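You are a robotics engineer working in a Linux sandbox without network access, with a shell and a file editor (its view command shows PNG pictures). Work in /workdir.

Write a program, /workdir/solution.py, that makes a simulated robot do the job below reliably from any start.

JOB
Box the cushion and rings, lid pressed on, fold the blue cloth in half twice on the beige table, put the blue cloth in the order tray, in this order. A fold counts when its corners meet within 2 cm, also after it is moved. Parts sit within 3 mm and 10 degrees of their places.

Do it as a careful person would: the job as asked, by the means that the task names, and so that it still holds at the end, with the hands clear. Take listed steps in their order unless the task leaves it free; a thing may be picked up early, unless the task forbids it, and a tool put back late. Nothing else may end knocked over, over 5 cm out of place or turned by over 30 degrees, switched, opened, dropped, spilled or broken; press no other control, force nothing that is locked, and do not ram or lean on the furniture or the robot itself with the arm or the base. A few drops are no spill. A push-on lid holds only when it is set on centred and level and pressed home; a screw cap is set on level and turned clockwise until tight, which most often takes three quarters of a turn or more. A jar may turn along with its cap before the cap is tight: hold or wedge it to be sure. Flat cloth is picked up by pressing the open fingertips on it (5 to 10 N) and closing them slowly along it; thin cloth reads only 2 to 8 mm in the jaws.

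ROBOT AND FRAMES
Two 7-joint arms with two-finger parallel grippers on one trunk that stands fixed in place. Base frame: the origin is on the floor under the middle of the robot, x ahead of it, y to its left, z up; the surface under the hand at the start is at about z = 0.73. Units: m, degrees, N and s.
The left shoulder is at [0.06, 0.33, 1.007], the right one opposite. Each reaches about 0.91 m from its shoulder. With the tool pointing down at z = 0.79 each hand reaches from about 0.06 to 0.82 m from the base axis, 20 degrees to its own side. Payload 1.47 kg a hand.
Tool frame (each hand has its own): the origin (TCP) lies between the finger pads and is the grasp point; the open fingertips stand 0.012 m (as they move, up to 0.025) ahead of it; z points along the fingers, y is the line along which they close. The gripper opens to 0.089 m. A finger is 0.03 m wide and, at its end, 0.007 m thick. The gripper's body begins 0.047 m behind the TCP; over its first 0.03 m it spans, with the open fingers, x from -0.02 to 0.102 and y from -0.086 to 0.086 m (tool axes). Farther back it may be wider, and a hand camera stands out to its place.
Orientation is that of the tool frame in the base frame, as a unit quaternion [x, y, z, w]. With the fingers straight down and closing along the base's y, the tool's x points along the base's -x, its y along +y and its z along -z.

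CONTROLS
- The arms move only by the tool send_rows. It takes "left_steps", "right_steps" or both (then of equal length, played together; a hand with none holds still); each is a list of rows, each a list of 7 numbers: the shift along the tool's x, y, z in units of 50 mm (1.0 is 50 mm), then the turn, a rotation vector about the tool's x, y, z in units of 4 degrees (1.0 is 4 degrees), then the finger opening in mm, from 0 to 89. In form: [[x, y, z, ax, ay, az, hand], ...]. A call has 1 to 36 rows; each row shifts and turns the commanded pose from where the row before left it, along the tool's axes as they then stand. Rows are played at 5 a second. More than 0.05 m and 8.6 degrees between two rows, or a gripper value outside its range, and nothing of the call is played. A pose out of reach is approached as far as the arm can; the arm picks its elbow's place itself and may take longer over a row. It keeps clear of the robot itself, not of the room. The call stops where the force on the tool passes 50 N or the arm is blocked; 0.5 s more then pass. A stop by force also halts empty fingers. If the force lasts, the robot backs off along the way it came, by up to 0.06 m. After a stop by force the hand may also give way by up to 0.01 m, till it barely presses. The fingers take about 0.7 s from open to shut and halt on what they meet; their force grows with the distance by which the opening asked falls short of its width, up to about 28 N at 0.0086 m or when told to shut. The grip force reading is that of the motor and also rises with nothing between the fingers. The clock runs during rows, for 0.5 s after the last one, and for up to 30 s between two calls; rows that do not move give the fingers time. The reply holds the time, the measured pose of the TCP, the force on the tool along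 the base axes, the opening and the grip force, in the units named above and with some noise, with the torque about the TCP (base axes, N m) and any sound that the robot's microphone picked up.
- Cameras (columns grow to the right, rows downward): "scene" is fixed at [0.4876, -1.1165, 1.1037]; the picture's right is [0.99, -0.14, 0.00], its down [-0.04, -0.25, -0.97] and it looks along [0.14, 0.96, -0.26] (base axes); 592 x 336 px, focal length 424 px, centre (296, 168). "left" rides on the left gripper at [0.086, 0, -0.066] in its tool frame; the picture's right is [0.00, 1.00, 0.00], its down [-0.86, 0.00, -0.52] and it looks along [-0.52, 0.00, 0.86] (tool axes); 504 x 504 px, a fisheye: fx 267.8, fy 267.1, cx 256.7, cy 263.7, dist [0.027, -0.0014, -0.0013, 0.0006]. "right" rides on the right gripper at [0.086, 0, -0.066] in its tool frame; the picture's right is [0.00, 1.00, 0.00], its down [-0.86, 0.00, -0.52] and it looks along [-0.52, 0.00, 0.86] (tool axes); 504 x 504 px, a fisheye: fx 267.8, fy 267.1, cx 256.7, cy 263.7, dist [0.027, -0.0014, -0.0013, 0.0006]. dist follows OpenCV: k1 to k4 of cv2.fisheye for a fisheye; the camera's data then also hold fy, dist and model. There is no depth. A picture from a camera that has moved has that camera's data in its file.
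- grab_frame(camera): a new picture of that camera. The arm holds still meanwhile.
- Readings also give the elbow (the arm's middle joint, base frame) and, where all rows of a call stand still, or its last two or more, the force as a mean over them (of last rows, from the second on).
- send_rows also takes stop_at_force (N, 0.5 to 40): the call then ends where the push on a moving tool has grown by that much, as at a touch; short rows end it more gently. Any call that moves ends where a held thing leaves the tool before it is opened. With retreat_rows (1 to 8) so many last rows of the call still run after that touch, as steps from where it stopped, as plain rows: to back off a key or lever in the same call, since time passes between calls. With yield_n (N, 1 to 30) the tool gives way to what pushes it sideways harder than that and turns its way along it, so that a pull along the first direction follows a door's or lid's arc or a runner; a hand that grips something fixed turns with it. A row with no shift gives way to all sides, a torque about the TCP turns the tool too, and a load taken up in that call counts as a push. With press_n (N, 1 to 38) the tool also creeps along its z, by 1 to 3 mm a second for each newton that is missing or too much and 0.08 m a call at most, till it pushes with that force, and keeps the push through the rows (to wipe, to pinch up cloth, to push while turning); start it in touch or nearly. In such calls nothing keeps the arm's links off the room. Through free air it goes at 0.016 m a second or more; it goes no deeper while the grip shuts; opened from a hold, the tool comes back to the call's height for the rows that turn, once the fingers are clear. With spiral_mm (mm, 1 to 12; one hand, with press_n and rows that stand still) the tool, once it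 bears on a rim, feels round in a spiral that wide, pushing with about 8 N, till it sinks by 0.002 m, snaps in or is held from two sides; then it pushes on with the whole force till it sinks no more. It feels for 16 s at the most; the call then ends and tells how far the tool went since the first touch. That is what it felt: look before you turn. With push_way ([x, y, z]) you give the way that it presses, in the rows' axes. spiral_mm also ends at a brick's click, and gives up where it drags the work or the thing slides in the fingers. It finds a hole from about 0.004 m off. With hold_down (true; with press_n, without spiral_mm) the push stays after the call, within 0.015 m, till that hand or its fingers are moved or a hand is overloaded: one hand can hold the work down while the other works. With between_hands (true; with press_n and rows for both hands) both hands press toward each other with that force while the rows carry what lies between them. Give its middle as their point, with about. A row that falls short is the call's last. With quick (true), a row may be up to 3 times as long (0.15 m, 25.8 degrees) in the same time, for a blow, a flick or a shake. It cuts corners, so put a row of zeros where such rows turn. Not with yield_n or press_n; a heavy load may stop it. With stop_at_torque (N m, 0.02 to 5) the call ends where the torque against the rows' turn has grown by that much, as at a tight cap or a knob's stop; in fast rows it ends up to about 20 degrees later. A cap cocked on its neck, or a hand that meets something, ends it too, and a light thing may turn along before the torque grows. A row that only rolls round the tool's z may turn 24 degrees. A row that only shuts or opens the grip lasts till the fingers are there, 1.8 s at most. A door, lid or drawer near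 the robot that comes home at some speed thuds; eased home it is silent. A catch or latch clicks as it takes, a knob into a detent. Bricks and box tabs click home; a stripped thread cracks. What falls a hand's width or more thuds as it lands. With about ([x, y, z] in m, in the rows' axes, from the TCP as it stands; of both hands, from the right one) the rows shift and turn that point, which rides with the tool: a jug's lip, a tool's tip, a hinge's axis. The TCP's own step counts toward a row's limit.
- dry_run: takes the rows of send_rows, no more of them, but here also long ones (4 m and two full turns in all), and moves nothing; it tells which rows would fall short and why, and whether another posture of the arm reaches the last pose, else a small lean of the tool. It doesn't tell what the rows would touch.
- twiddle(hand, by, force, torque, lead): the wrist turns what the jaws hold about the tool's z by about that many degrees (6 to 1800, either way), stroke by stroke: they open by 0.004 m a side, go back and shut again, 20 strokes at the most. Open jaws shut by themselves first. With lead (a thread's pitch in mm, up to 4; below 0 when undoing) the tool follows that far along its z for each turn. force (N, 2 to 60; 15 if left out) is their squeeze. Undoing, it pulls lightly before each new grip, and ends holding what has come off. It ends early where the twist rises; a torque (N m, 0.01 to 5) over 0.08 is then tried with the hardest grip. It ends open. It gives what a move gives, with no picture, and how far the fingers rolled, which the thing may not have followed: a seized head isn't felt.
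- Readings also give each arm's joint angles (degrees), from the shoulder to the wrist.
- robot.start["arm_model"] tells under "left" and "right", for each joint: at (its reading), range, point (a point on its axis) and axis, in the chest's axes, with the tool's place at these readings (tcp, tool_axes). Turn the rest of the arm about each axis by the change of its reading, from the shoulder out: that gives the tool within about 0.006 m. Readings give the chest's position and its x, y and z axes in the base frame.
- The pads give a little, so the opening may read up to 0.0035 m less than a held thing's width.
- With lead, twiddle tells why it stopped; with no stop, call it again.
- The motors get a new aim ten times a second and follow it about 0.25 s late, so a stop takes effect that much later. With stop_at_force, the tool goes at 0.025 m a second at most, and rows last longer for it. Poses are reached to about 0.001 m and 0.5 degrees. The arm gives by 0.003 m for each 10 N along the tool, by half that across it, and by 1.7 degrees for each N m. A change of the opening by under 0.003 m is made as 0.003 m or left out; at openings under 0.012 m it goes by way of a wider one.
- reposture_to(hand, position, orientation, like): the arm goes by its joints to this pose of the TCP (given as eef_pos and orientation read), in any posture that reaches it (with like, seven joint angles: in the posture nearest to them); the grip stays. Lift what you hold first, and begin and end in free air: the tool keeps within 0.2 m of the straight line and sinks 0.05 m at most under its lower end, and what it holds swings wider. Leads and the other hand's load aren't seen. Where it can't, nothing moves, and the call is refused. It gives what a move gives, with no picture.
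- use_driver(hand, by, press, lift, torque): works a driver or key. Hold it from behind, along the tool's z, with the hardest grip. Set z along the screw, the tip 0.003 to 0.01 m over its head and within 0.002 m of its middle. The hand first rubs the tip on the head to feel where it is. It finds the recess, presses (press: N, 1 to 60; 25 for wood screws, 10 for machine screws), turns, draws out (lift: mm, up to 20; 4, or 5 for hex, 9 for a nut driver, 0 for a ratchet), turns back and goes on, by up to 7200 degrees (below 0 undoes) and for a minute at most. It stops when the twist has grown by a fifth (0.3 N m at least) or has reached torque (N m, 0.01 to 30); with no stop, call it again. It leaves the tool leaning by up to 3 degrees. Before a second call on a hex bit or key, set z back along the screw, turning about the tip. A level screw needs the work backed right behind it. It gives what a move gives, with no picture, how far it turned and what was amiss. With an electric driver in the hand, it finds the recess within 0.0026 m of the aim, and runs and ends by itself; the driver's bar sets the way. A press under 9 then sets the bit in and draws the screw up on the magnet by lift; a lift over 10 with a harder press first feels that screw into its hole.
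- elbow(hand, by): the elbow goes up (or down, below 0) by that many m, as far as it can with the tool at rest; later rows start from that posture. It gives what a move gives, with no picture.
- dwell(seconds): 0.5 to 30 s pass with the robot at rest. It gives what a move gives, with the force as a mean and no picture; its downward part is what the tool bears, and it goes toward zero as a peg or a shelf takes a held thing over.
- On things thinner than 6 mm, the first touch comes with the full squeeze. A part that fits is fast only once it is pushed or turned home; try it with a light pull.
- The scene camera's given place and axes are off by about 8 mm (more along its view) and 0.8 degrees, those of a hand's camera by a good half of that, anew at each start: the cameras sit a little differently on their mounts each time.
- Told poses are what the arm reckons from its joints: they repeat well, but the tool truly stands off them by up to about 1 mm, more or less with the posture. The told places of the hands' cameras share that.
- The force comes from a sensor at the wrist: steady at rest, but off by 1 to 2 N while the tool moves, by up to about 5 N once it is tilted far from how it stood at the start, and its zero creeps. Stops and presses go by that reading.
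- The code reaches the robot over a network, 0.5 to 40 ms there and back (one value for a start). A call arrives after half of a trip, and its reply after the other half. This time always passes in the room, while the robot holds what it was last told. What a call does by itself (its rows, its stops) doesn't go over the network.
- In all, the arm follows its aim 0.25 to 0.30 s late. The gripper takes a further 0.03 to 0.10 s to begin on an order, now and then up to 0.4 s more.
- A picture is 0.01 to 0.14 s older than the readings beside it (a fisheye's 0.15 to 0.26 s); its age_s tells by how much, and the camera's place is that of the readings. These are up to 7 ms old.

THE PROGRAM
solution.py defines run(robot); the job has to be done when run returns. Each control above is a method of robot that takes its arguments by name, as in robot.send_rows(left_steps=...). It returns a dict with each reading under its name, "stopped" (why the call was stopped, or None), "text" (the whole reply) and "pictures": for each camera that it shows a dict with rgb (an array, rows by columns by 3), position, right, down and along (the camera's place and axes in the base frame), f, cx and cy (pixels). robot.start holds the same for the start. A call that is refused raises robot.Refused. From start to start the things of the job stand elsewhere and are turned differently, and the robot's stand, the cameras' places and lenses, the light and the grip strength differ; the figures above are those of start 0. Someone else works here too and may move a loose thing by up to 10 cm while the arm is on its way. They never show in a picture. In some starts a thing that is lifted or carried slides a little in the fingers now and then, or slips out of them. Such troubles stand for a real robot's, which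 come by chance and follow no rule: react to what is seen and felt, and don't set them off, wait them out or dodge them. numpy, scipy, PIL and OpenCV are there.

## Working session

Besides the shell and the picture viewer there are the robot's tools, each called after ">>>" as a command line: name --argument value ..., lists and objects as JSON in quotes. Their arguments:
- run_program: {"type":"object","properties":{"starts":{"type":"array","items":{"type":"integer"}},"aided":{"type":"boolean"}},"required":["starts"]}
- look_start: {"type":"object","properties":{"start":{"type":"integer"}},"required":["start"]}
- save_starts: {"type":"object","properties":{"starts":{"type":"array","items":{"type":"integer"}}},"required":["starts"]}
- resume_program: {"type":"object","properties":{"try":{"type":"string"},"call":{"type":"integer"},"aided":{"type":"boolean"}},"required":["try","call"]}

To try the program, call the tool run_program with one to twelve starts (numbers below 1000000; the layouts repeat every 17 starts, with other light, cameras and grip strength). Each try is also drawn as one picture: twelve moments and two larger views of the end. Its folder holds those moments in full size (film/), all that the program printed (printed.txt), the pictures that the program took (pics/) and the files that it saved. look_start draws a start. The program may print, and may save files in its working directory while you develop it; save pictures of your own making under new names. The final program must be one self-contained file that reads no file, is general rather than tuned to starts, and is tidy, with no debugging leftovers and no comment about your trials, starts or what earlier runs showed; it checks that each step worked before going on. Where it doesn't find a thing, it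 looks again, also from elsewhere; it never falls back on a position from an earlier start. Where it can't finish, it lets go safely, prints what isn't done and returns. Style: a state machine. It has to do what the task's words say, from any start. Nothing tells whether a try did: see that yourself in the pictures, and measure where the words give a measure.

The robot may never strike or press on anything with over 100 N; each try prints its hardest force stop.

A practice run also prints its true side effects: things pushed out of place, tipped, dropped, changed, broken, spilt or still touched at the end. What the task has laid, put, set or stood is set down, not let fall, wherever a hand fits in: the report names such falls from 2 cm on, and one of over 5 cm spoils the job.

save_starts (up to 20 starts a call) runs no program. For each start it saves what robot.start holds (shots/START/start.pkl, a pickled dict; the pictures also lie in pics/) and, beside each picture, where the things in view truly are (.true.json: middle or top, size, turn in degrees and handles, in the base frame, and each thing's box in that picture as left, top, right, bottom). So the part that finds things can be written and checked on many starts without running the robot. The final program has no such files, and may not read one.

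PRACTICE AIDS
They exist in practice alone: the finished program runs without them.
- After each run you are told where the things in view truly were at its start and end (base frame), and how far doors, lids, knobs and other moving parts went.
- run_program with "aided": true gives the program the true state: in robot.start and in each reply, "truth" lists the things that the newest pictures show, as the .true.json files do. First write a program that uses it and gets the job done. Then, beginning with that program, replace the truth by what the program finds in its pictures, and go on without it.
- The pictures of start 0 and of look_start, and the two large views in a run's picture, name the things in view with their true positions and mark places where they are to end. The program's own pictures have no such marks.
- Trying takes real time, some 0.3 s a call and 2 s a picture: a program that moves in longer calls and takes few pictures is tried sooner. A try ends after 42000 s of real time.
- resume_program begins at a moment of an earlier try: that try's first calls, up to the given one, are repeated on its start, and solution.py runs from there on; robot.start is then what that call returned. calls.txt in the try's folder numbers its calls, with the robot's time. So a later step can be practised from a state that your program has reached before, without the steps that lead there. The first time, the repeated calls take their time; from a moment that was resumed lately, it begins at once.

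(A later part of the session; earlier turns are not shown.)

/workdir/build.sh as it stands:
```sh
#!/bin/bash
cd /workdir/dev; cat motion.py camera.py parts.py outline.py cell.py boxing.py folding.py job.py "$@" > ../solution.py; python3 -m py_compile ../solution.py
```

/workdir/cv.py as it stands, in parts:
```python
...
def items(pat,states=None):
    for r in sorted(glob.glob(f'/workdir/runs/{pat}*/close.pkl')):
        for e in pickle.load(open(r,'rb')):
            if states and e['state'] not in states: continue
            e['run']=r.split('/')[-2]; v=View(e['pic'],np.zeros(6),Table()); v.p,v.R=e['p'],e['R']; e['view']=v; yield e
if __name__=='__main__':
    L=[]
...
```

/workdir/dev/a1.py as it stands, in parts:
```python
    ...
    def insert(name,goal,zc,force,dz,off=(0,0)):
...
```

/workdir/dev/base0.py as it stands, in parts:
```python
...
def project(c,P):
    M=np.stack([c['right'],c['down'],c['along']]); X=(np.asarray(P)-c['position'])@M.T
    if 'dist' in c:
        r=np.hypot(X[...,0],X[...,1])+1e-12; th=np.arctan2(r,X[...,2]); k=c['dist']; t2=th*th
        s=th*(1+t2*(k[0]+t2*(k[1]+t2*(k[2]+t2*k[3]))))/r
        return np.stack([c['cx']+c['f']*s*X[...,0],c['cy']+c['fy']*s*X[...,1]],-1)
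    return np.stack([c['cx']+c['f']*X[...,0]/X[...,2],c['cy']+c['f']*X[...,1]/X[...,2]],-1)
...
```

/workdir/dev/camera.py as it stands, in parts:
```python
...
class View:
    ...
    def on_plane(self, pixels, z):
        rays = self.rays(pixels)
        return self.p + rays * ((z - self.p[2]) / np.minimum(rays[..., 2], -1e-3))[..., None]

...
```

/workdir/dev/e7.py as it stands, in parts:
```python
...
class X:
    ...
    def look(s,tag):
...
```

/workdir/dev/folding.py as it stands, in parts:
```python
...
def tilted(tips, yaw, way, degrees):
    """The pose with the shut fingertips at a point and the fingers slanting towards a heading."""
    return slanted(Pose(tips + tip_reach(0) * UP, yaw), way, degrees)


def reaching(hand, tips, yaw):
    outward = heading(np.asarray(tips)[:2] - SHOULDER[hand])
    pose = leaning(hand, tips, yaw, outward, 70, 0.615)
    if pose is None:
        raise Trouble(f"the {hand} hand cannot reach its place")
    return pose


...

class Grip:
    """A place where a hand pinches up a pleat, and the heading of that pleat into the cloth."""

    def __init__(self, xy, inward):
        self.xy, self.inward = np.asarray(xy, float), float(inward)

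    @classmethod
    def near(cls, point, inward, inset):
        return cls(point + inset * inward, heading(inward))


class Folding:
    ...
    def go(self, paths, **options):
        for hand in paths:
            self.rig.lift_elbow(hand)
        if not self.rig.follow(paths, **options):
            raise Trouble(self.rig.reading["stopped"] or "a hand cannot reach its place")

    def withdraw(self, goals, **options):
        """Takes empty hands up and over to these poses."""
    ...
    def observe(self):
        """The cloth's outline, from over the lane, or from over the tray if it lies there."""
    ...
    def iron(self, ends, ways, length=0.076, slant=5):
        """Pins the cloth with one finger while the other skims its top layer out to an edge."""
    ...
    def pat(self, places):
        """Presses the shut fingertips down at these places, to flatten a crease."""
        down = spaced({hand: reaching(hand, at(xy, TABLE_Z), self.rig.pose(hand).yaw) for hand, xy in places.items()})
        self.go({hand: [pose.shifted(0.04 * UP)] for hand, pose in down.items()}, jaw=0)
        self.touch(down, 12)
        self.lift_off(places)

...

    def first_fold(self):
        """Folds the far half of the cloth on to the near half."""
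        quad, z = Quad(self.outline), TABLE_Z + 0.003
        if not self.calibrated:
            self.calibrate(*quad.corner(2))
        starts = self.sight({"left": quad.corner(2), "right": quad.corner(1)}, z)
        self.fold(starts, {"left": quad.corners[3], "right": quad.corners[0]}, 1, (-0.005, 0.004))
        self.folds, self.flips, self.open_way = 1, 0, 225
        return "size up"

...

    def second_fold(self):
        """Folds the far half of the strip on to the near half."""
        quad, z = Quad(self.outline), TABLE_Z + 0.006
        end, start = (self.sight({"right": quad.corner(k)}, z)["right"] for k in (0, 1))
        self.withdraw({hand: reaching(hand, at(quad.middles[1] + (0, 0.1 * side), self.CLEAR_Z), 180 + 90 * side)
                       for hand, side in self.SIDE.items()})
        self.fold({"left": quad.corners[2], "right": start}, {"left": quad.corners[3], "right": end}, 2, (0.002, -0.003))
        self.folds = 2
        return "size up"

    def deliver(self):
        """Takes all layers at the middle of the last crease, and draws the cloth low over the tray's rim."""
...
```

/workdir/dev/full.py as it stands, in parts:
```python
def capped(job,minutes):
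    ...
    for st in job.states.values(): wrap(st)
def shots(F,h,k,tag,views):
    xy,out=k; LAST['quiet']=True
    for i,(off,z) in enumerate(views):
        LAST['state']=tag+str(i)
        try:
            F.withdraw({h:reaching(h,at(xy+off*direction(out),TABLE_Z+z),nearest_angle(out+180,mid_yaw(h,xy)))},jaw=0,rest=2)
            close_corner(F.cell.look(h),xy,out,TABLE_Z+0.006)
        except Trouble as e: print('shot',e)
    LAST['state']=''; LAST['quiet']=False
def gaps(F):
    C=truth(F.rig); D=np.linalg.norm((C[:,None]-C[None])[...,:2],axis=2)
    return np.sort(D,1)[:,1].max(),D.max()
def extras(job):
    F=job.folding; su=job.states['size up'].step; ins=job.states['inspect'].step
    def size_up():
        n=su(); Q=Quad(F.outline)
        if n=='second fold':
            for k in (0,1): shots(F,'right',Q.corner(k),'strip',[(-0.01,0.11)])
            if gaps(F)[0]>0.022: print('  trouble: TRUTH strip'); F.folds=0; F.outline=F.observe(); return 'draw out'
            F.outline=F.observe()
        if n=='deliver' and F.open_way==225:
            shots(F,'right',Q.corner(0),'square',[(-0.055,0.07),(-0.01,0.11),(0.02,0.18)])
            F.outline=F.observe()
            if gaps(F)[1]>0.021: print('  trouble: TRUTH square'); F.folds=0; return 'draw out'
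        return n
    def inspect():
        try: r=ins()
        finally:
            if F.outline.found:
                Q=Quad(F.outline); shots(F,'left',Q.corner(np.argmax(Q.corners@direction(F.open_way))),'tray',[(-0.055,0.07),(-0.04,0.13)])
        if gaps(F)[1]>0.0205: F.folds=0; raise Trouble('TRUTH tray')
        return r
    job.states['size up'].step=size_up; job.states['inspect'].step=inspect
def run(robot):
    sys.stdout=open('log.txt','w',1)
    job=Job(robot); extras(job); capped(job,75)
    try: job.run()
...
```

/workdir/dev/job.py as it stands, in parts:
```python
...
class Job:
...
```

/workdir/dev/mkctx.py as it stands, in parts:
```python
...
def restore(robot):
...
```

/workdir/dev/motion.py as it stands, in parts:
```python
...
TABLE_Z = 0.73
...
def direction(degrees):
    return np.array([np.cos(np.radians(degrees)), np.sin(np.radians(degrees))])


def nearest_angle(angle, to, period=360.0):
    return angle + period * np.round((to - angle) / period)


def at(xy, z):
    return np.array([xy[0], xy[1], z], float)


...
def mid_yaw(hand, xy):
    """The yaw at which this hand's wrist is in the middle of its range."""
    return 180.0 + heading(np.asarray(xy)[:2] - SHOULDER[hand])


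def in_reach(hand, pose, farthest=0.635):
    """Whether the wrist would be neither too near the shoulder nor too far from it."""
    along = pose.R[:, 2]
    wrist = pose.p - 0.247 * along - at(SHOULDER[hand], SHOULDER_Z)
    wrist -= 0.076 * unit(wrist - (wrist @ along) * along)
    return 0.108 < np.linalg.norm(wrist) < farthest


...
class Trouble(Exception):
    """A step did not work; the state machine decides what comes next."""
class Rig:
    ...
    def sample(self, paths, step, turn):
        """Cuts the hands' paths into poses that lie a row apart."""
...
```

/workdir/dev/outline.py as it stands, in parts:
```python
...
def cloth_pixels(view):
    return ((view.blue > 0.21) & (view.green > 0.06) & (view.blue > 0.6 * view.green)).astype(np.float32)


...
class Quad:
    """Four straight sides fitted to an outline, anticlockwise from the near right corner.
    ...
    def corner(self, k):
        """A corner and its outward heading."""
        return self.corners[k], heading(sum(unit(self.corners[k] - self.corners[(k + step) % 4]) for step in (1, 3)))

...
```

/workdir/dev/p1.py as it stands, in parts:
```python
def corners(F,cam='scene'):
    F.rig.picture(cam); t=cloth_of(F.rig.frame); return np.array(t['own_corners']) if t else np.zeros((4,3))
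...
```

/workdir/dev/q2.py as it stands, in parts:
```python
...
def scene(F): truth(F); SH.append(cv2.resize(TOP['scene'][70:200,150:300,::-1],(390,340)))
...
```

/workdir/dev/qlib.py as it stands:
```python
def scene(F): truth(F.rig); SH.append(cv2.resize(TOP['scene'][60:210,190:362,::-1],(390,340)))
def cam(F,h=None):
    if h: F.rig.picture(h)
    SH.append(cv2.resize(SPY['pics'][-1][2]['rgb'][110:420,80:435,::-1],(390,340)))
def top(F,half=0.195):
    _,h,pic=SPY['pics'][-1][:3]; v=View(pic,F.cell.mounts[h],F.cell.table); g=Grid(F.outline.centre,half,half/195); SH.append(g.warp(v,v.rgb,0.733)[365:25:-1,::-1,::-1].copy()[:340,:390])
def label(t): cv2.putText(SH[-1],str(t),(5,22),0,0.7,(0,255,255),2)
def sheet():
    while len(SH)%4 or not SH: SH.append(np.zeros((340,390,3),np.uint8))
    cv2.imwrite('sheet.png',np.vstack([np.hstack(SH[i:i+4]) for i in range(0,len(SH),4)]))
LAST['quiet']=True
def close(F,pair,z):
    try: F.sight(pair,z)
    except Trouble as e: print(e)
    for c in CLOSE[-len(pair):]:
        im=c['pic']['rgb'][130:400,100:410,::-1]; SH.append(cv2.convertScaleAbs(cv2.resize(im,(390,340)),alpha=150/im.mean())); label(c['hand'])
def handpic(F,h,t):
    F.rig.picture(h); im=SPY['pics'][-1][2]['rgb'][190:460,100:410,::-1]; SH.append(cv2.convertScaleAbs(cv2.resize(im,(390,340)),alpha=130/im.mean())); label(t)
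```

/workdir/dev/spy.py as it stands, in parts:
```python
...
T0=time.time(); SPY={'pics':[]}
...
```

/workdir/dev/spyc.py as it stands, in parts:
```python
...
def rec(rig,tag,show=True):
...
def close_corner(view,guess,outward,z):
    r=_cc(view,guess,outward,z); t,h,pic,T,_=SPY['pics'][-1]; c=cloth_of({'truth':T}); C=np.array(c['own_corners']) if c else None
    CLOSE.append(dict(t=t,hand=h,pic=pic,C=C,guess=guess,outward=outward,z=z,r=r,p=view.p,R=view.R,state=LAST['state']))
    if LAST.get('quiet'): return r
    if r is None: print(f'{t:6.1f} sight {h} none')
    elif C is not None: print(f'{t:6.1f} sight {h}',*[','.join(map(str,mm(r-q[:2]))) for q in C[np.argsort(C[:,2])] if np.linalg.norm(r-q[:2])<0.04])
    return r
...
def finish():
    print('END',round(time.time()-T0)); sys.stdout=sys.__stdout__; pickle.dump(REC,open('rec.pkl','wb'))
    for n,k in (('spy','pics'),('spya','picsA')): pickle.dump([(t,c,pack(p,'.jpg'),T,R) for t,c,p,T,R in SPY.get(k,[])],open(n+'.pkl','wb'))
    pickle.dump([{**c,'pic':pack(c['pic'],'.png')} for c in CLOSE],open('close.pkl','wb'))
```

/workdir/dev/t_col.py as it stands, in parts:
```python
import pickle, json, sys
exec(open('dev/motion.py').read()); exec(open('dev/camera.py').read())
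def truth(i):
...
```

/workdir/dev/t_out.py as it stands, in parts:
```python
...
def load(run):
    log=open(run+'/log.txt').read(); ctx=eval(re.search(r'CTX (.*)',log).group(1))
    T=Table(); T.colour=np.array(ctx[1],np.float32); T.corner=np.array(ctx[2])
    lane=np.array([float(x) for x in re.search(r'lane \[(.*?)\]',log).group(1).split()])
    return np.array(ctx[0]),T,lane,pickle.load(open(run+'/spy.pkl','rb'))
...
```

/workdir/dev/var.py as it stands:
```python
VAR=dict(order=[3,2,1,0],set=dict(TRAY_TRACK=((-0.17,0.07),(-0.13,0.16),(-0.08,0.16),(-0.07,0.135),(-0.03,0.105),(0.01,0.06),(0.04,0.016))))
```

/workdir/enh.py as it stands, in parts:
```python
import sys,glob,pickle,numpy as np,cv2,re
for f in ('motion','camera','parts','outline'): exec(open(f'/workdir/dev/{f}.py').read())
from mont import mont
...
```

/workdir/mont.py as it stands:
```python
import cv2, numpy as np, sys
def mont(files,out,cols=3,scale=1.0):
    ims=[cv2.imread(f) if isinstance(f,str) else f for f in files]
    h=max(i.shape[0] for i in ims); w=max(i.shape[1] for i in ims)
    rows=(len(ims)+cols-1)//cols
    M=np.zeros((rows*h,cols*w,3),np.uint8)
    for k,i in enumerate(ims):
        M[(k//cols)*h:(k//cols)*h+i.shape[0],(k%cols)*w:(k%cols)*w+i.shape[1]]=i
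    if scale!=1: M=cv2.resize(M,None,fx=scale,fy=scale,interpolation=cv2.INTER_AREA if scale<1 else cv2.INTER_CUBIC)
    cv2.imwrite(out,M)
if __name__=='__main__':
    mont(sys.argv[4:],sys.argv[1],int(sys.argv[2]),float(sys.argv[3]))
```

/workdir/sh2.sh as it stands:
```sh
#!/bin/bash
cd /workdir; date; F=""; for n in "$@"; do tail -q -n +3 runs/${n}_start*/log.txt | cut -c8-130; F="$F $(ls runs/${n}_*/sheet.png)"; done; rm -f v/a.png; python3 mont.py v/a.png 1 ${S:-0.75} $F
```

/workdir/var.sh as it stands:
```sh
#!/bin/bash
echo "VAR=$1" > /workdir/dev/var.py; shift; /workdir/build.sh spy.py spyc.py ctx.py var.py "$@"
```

```bash
cd /workdir && python3 - <<'E'
s=open('cv.py').read()
s=s.replace("            e['run']=","            if e['pic']['rgb'].ndim<3: e['pic']['rgb']=cv2.imdecode(e['pic']['rgb'],1)\n            e['run']=")
open('cv.py','w').write(s)
E
cat > cw.py <<'E'
# usage: cw.py PATTERN state cols scale a b : rectified, contrast-raised corner views
import sys
from cv import *
for f in ('parts','outline'): exec(open(f'/workdir/dev/{f}.py').read())
def rect(e,z=0.741,lo=-0.075,hi=0.025,cell=0.0004):
    v=e['view']; axes=np.array([direction(e['outward']-45),direction(e['outward']+45)]); st=np.arange(lo,hi,cell)
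    P=e['guess']+st[:,None,None]*axes[0]+st[None,:,None]*axes[1]; px=v.project(np.insert(P,2,z,axis=2)).astype(np.float32)
    g=np.log(cv2.remap(v.colour[...,1:].sum(2),px[...,0],px[...,1],cv2.INTER_CUBIC).clip(0)+0.05); m=v.sample(cloth_pixels(v),px)>0.5
    o=np.clip(150+(g-np.median(g[m]))*330,0,255).astype(np.uint8); o=cv2.cvtColor(o,cv2.COLOR_GRAY2BGR); o[~m]=(170,215,235)
    C=e['C']; C=C[np.argsort(C[:,2])]; C=C[np.linalg.norm(C[:,:2]-e['guess'],axis=1)<0.08]
    for q,col in zip(C,((0,0,255),(0,160,255),(0,200,0),(255,0,0))):
        u=((v.on_plane(v.project(q),z)[:2]-e['guess'])@axes.T-lo)/cell; cv2.circle(o,(int(round(u[1])),int(round(u[0]))),2,col,-1)
    cv2.putText(o,e['run'][-3:].strip('t')+' %d'%(max([np.linalg.norm((a-b)[:2]) for a in C for b in C]+[0])*1000),(5,15),0,0.5,(255,0,0),1)
    return o
if __name__=='__main__':
    L=[rect(e) for p in sys.argv[1].split(',') for e in items(p,sys.argv[2].split(','))]
    print(len(L)); mont(L[int(sys.argv[5]):int(sys.argv[6])],'v/a.png',int(sys.argv[3]),float(sys.argv[4]))
E
python3 cw.py 105 square0,square1,square2 6 1 0 24
```

```text
33
```

View /workdir/v/a.png

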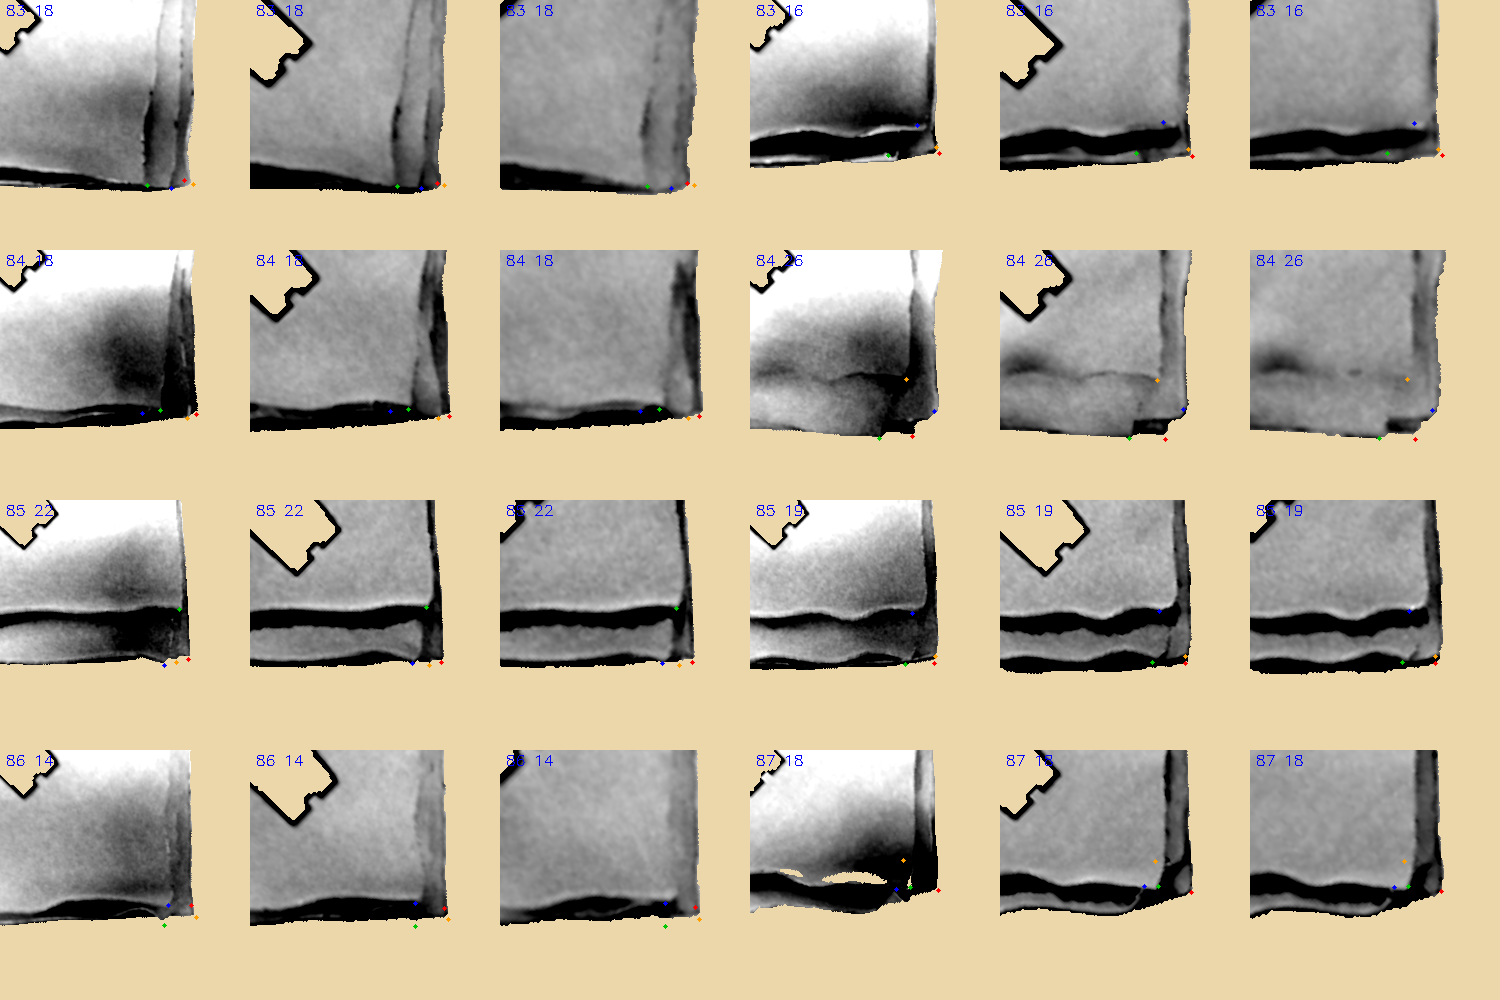

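```bash
cd /workdir && cat > dev/q29.py <<'E'
def run(robot):
    job=restore(robot); F=job.folding; rig=F.rig; h='left'
    try:
        F.outline=F.observe(); LAST['order']=VAR.get('order')
        F.deliver(); F.inspect(); top(F,0.13); Q=Quad(F.outline); k=Q.corner(np.argmax(Q.corners@direction(F.open_way))); xy,out=k
        shots(F,h,k,'tray',VIEWS)
        for c in CLOSE[-3:]: SH.append(cv2.resize(c['pic']['rgb'][160:500,60:450,::-1],(390,340)))
        LAST['state']='deliver'
        F.withdraw({h:reaching(h,at(xy-0.04*direction(out),F.CLEAR_Z),nearest_angle(out+90,180,180))},jaw=13)
        F.iron({h:xy},{h:out},slant=2); handpic(F,h,'iron')
        F.pat({h:xy-0.018*direction(out)}); handpic(F,h,'pat')
        F.pat({h:xy-0.05*direction(out)}); handpic(F,h,'pat')
        F.inspect(); top(F,0.13)
    except Trouble as e: print('TROUBLE',e)
    finally: sheet(); finish()
E
python3 - <<'E'
s=open('/workdir/dev/full.py').read()
a=s.index('def shots'); b=s.index('def gaps')
s=s[:a]+'''VIEWS=[(0.02,0.17),(0.05,0.13),(0.15,0.14),(0.19,0.125)]
def shots(F,h,k,tag,views):
    xy,out=k; LAST['quiet']=True
    for i,(d,z) in enumerate(views):
        LAST['state']=tag+str(i)
        try:
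            p=reaching(h,at(xy+(d-0.086)*direction(out),TABLE_Z+z-0.091),nearest_angle(out+180,mid_yaw(h,xy)))
            if i==0: F.withdraw({h:p},jaw=89,rest=2)
            else: F.go({h:[p]},rest=2)
            close_corner(F.cell.look(h),xy,out,TABLE_Z+0.006)
        except Trouble as e: print('shot',e)
    LAST['state']=''; LAST['quiet']=False
'''+s[b:]
a=s.index('def extras')
s=s[:a]+'''def extras(job):
    F=job.folding; su=job.states['size up'].step; ins=job.states['inspect'].step
    def size_up():
        n=su(); Q=Quad(F.outline)
        if n=='second fold':
            for k in (0,1): shots(F,'right',Q.corner(k),'strip',VIEWS[:3])
        if n=='deliver' and F.open_way==225:
            shots(F,'right',Q.corner(0),'square',VIEWS)
        return n
    def inspect():
        try: r=ins()
        finally:
            if F.outline.found:
                Q=Quad(F.outline); shots(F,'left',Q.corner(np.argmax(Q.corners@direction(F.open_way))),'tray',VIEWS)
        if time.time()-T0<60*(CAP-20): F.folds,F.draws=0,1; raise Trouble('AGAIN')
        return r
    job.states['size up'].step=size_up; job.states['inspect'].step=inspect
CAP=100
def run(robot):
    sys.stdout=open('log.txt','w',1)
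    job=Job(robot); extras(job); capped(job,CAP)
    try: job.run()
    finally: finish()
'''
open('/workdir/dev/full.py','w').write(s)
E
./var.sh "dict(order=[3,2,1,0])" qlib.py mlib.py full.py q29.py
```

```text
(no output)
```

>>> resume_program --try "105_start92" --call 373 --aided true

```text
start 92: the program ran to its end; ended at 669 s after 77 calls; force stops 0; side effects: none; picture: runs/116_start92/film.png
truly, at the start (base frame, m): ring box middle [0.479, -0.032, 0.738], turned 5.0 degrees; ring cushion middle [0.529, -0.284, 0.747], turned -161.0 degrees; copper ring middle [0.385, -0.2, 0.75], turned -110.0 degrees; copper ring middle [0.526, -0.119, 0.741], turned -130.0 degrees; copper ring middle [0.311, -0.214, 0.75], turned 80.0 degrees; ring box lid middle [0.51, -0.215, 0.751], turned 177.0 degrees; blue cloth middle [0.482, 0.215, 0.746], its own corners [[0.531, 0.117, 0.731], [0.491, 0.215, 0.731], [0.406, 0.355, 0.731], [0.553, 0.213, 0.731]], 26% lying open; beige table top [0.646, 0.152, 0.73], turned 90.0 degrees; order tray top [0.44, 0.492, 0.734], turned -105.0 degrees; grey work board middle [0.38, -0.213, 0.737], turned -84.0 degrees; order tray middle [0.44, 0.492, 0.744], turned -105.0 degrees
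truly, at the end (base frame, m): ring box middle [0.692, -0.252, 0.738], turned -2.0 degrees; ring box lid middle [0.692, -0.252, 0.762], turned 178.0 degrees; blue cloth middle [0.442, 0.492, 0.739], its own corners [[0.507, 0.416, 0.747], [0.499, 0.408, 0.749], [0.51, 0.411, 0.74], [0.508, 0.407, 0.735]], 26% lying open; beige table top [0.646, 0.152, 0.73], turned 90.0 degrees; order tray top [0.441, 0.492, 0.734], turned -105.0 degrees; order tray middle [0.441, 0.492, 0.744], turned -105.0 degrees; grey work board middle [0.38, -0.213, 0.737], turned -84.0 degrees
```

```bash
cd /workdir && S=0.9 ./sh2.sh 116 | grep -v "before\|observe"
```

```text
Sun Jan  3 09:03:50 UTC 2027
  delive pinched  -1,4,6 -10,16,14 -6,18,17 XY 19 3D 25
pinch l 9.2mm 27N
  delive dropped  5,-1,5 4,9,18 12,4,16 XY 13 3D 21
  delive ironed   5,-1,6 3,10,18 11,4,16 XY 12 3D 21
  delive final    5,-1,6 3,10,18 11,4,16 XY 12 3D 21
inspect top2 cover 0.28 true [20, 10, 16, 8] quad [163, 153, 163, 156] flaw 5 in tray -0.026
  delive ironed   4,-1,5 -1,9,14 9,2,12 XY 12 3D 17
  delive ironed   5,-1,5 -1,9,14 9,2,12 XY 12 3D 17
  delive ironed   4,-1,5 -1,9,14 8,3,12 XY 11 3D 17
  delive final    4,-1,5 -1,9,14 8,3,12 XY 11 3D 17
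inspect top3 cover 0.29 true [15, 11, 15, 7] quad [164, 158, 163, 156] flaw 4 in tray -0.028
```

View /workdir/v/a.png

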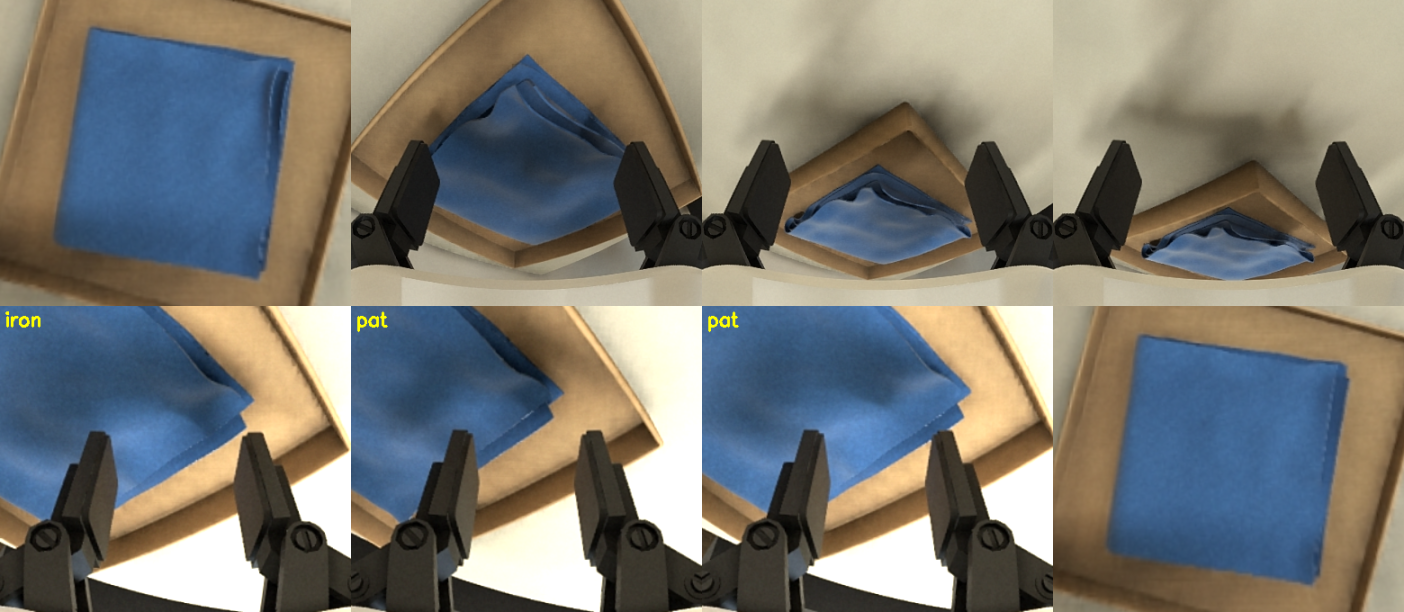

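```bash
cd /workdir && python3 - <<'E'
import pickle,glob,json,numpy as np
for st in ('first_fold','second_fold'):
  print(st); out=[]
  for f in sorted(glob.glob('runs/105*/rec.pkl')):
    R=pickle.load(open(f,'rb')); I=[r for r in R if r['state']==st and r['tag'] in('dropped','ironed')]
    for a,b,c in zip(I,I[1:],I[2:]):
        if (a['tag'],b['tag'],c['tag'])==('dropped','ironed','ironed'):
            z=lambda r:'/'.join(str(int(round((r['C'][j,2]-0.731)*1000))) for i,j in r['pairs'][-2:])
            out.append(f"{z(a)}>{z(b)}>{z(c)}")
  print('  '.join(out))
exec(open('dev/motion.py').read()); src=open('dev/folding.py').read(); exec(src[:src.index('class Grip')])
for s in range(17):
    T=[t for f in glob.glob(f'shots/{s}/pics/*scene.true.json') for t in (lambda j:j if isinstance(j,list) else j.get('things',j))(json.load(open(f))) if 'tray' in str(t.get('name',''))]
    t=T[0]; m=np.array((t.get('top') or t.get('centre') or t.get('middle'))[:2]); way=nearest_angle(t['yaw'],90,90); out=way+225; c=m+0.115*direction(out)
    ok=[k for k in range(0,31,5) if in_reach('left',tilted(at(c-0.045*direction(out),0.76),out+180,out+180,k),0.63)]
    print(s,m.round(2),round(way),max(ok) if ok else None,end=' | ')
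E
```

```text
first_fold
3/17>2/16>1/14  8/22>7/18>6/11  21/18>17/17>16/15  17/22>18/24>11/21  15/20>15/19>14/14  14/23>18/22>18/21  11/15>13/15>14/15  12/20>14/21>16/19  9/21>8/21>6/20  15/19>14/10>10/9  5/25>4/22>4/19  33/2>31/2>30/1  14/25>15/25>14/23  7/24>7/23>5/19  9/14>12/24>11/21  16/4>14/4>9/4  20/7>19/7>15/7  17/26>19/25>18/22
second_fold
9/10>8/10>9/8  19/22>19/24>18/23  22/19>19/17>17/14  10/7>9/6>8/5  19/24>17/18>16/16  22/20>18/20>17/18  9/22>7/20>6/18  20/33>19/23>18/17  12/23>11/18>8/15  8/29>4/25>4/23  17/17>17/6>17/6  15/19>14/17>14/17  17/24>11/15>9/13
0 [0.43 0.35] 77 30 | 1 [0.42 0.43] 107 30 | 2 [0.48 0.53] 64 30 | 3 [0.38 0.45] 80 30 | 4 [0.43 0.49] 73 30 | 5 [0.54 0.47] 94 30 | 6 [0.44 0.42] 58 30 | 7 [0.44 0.49] 75 30 | 8 [0.53 0.44] 67 30 | 9 [0.37 0.4 ] 87 30 | 10 [0.38 0.49] 86 30 | 11 [0.43 0.38] 82 30 | 12 [0.42 0.26] 64 30 | 13 [0.41 0.53] 68 30 | 14 [0.43 0.45] 80 30 | 15 [0.44 0.5 ] 90 30 | 16 [0.44 0.5 ] 94 30 | 
```

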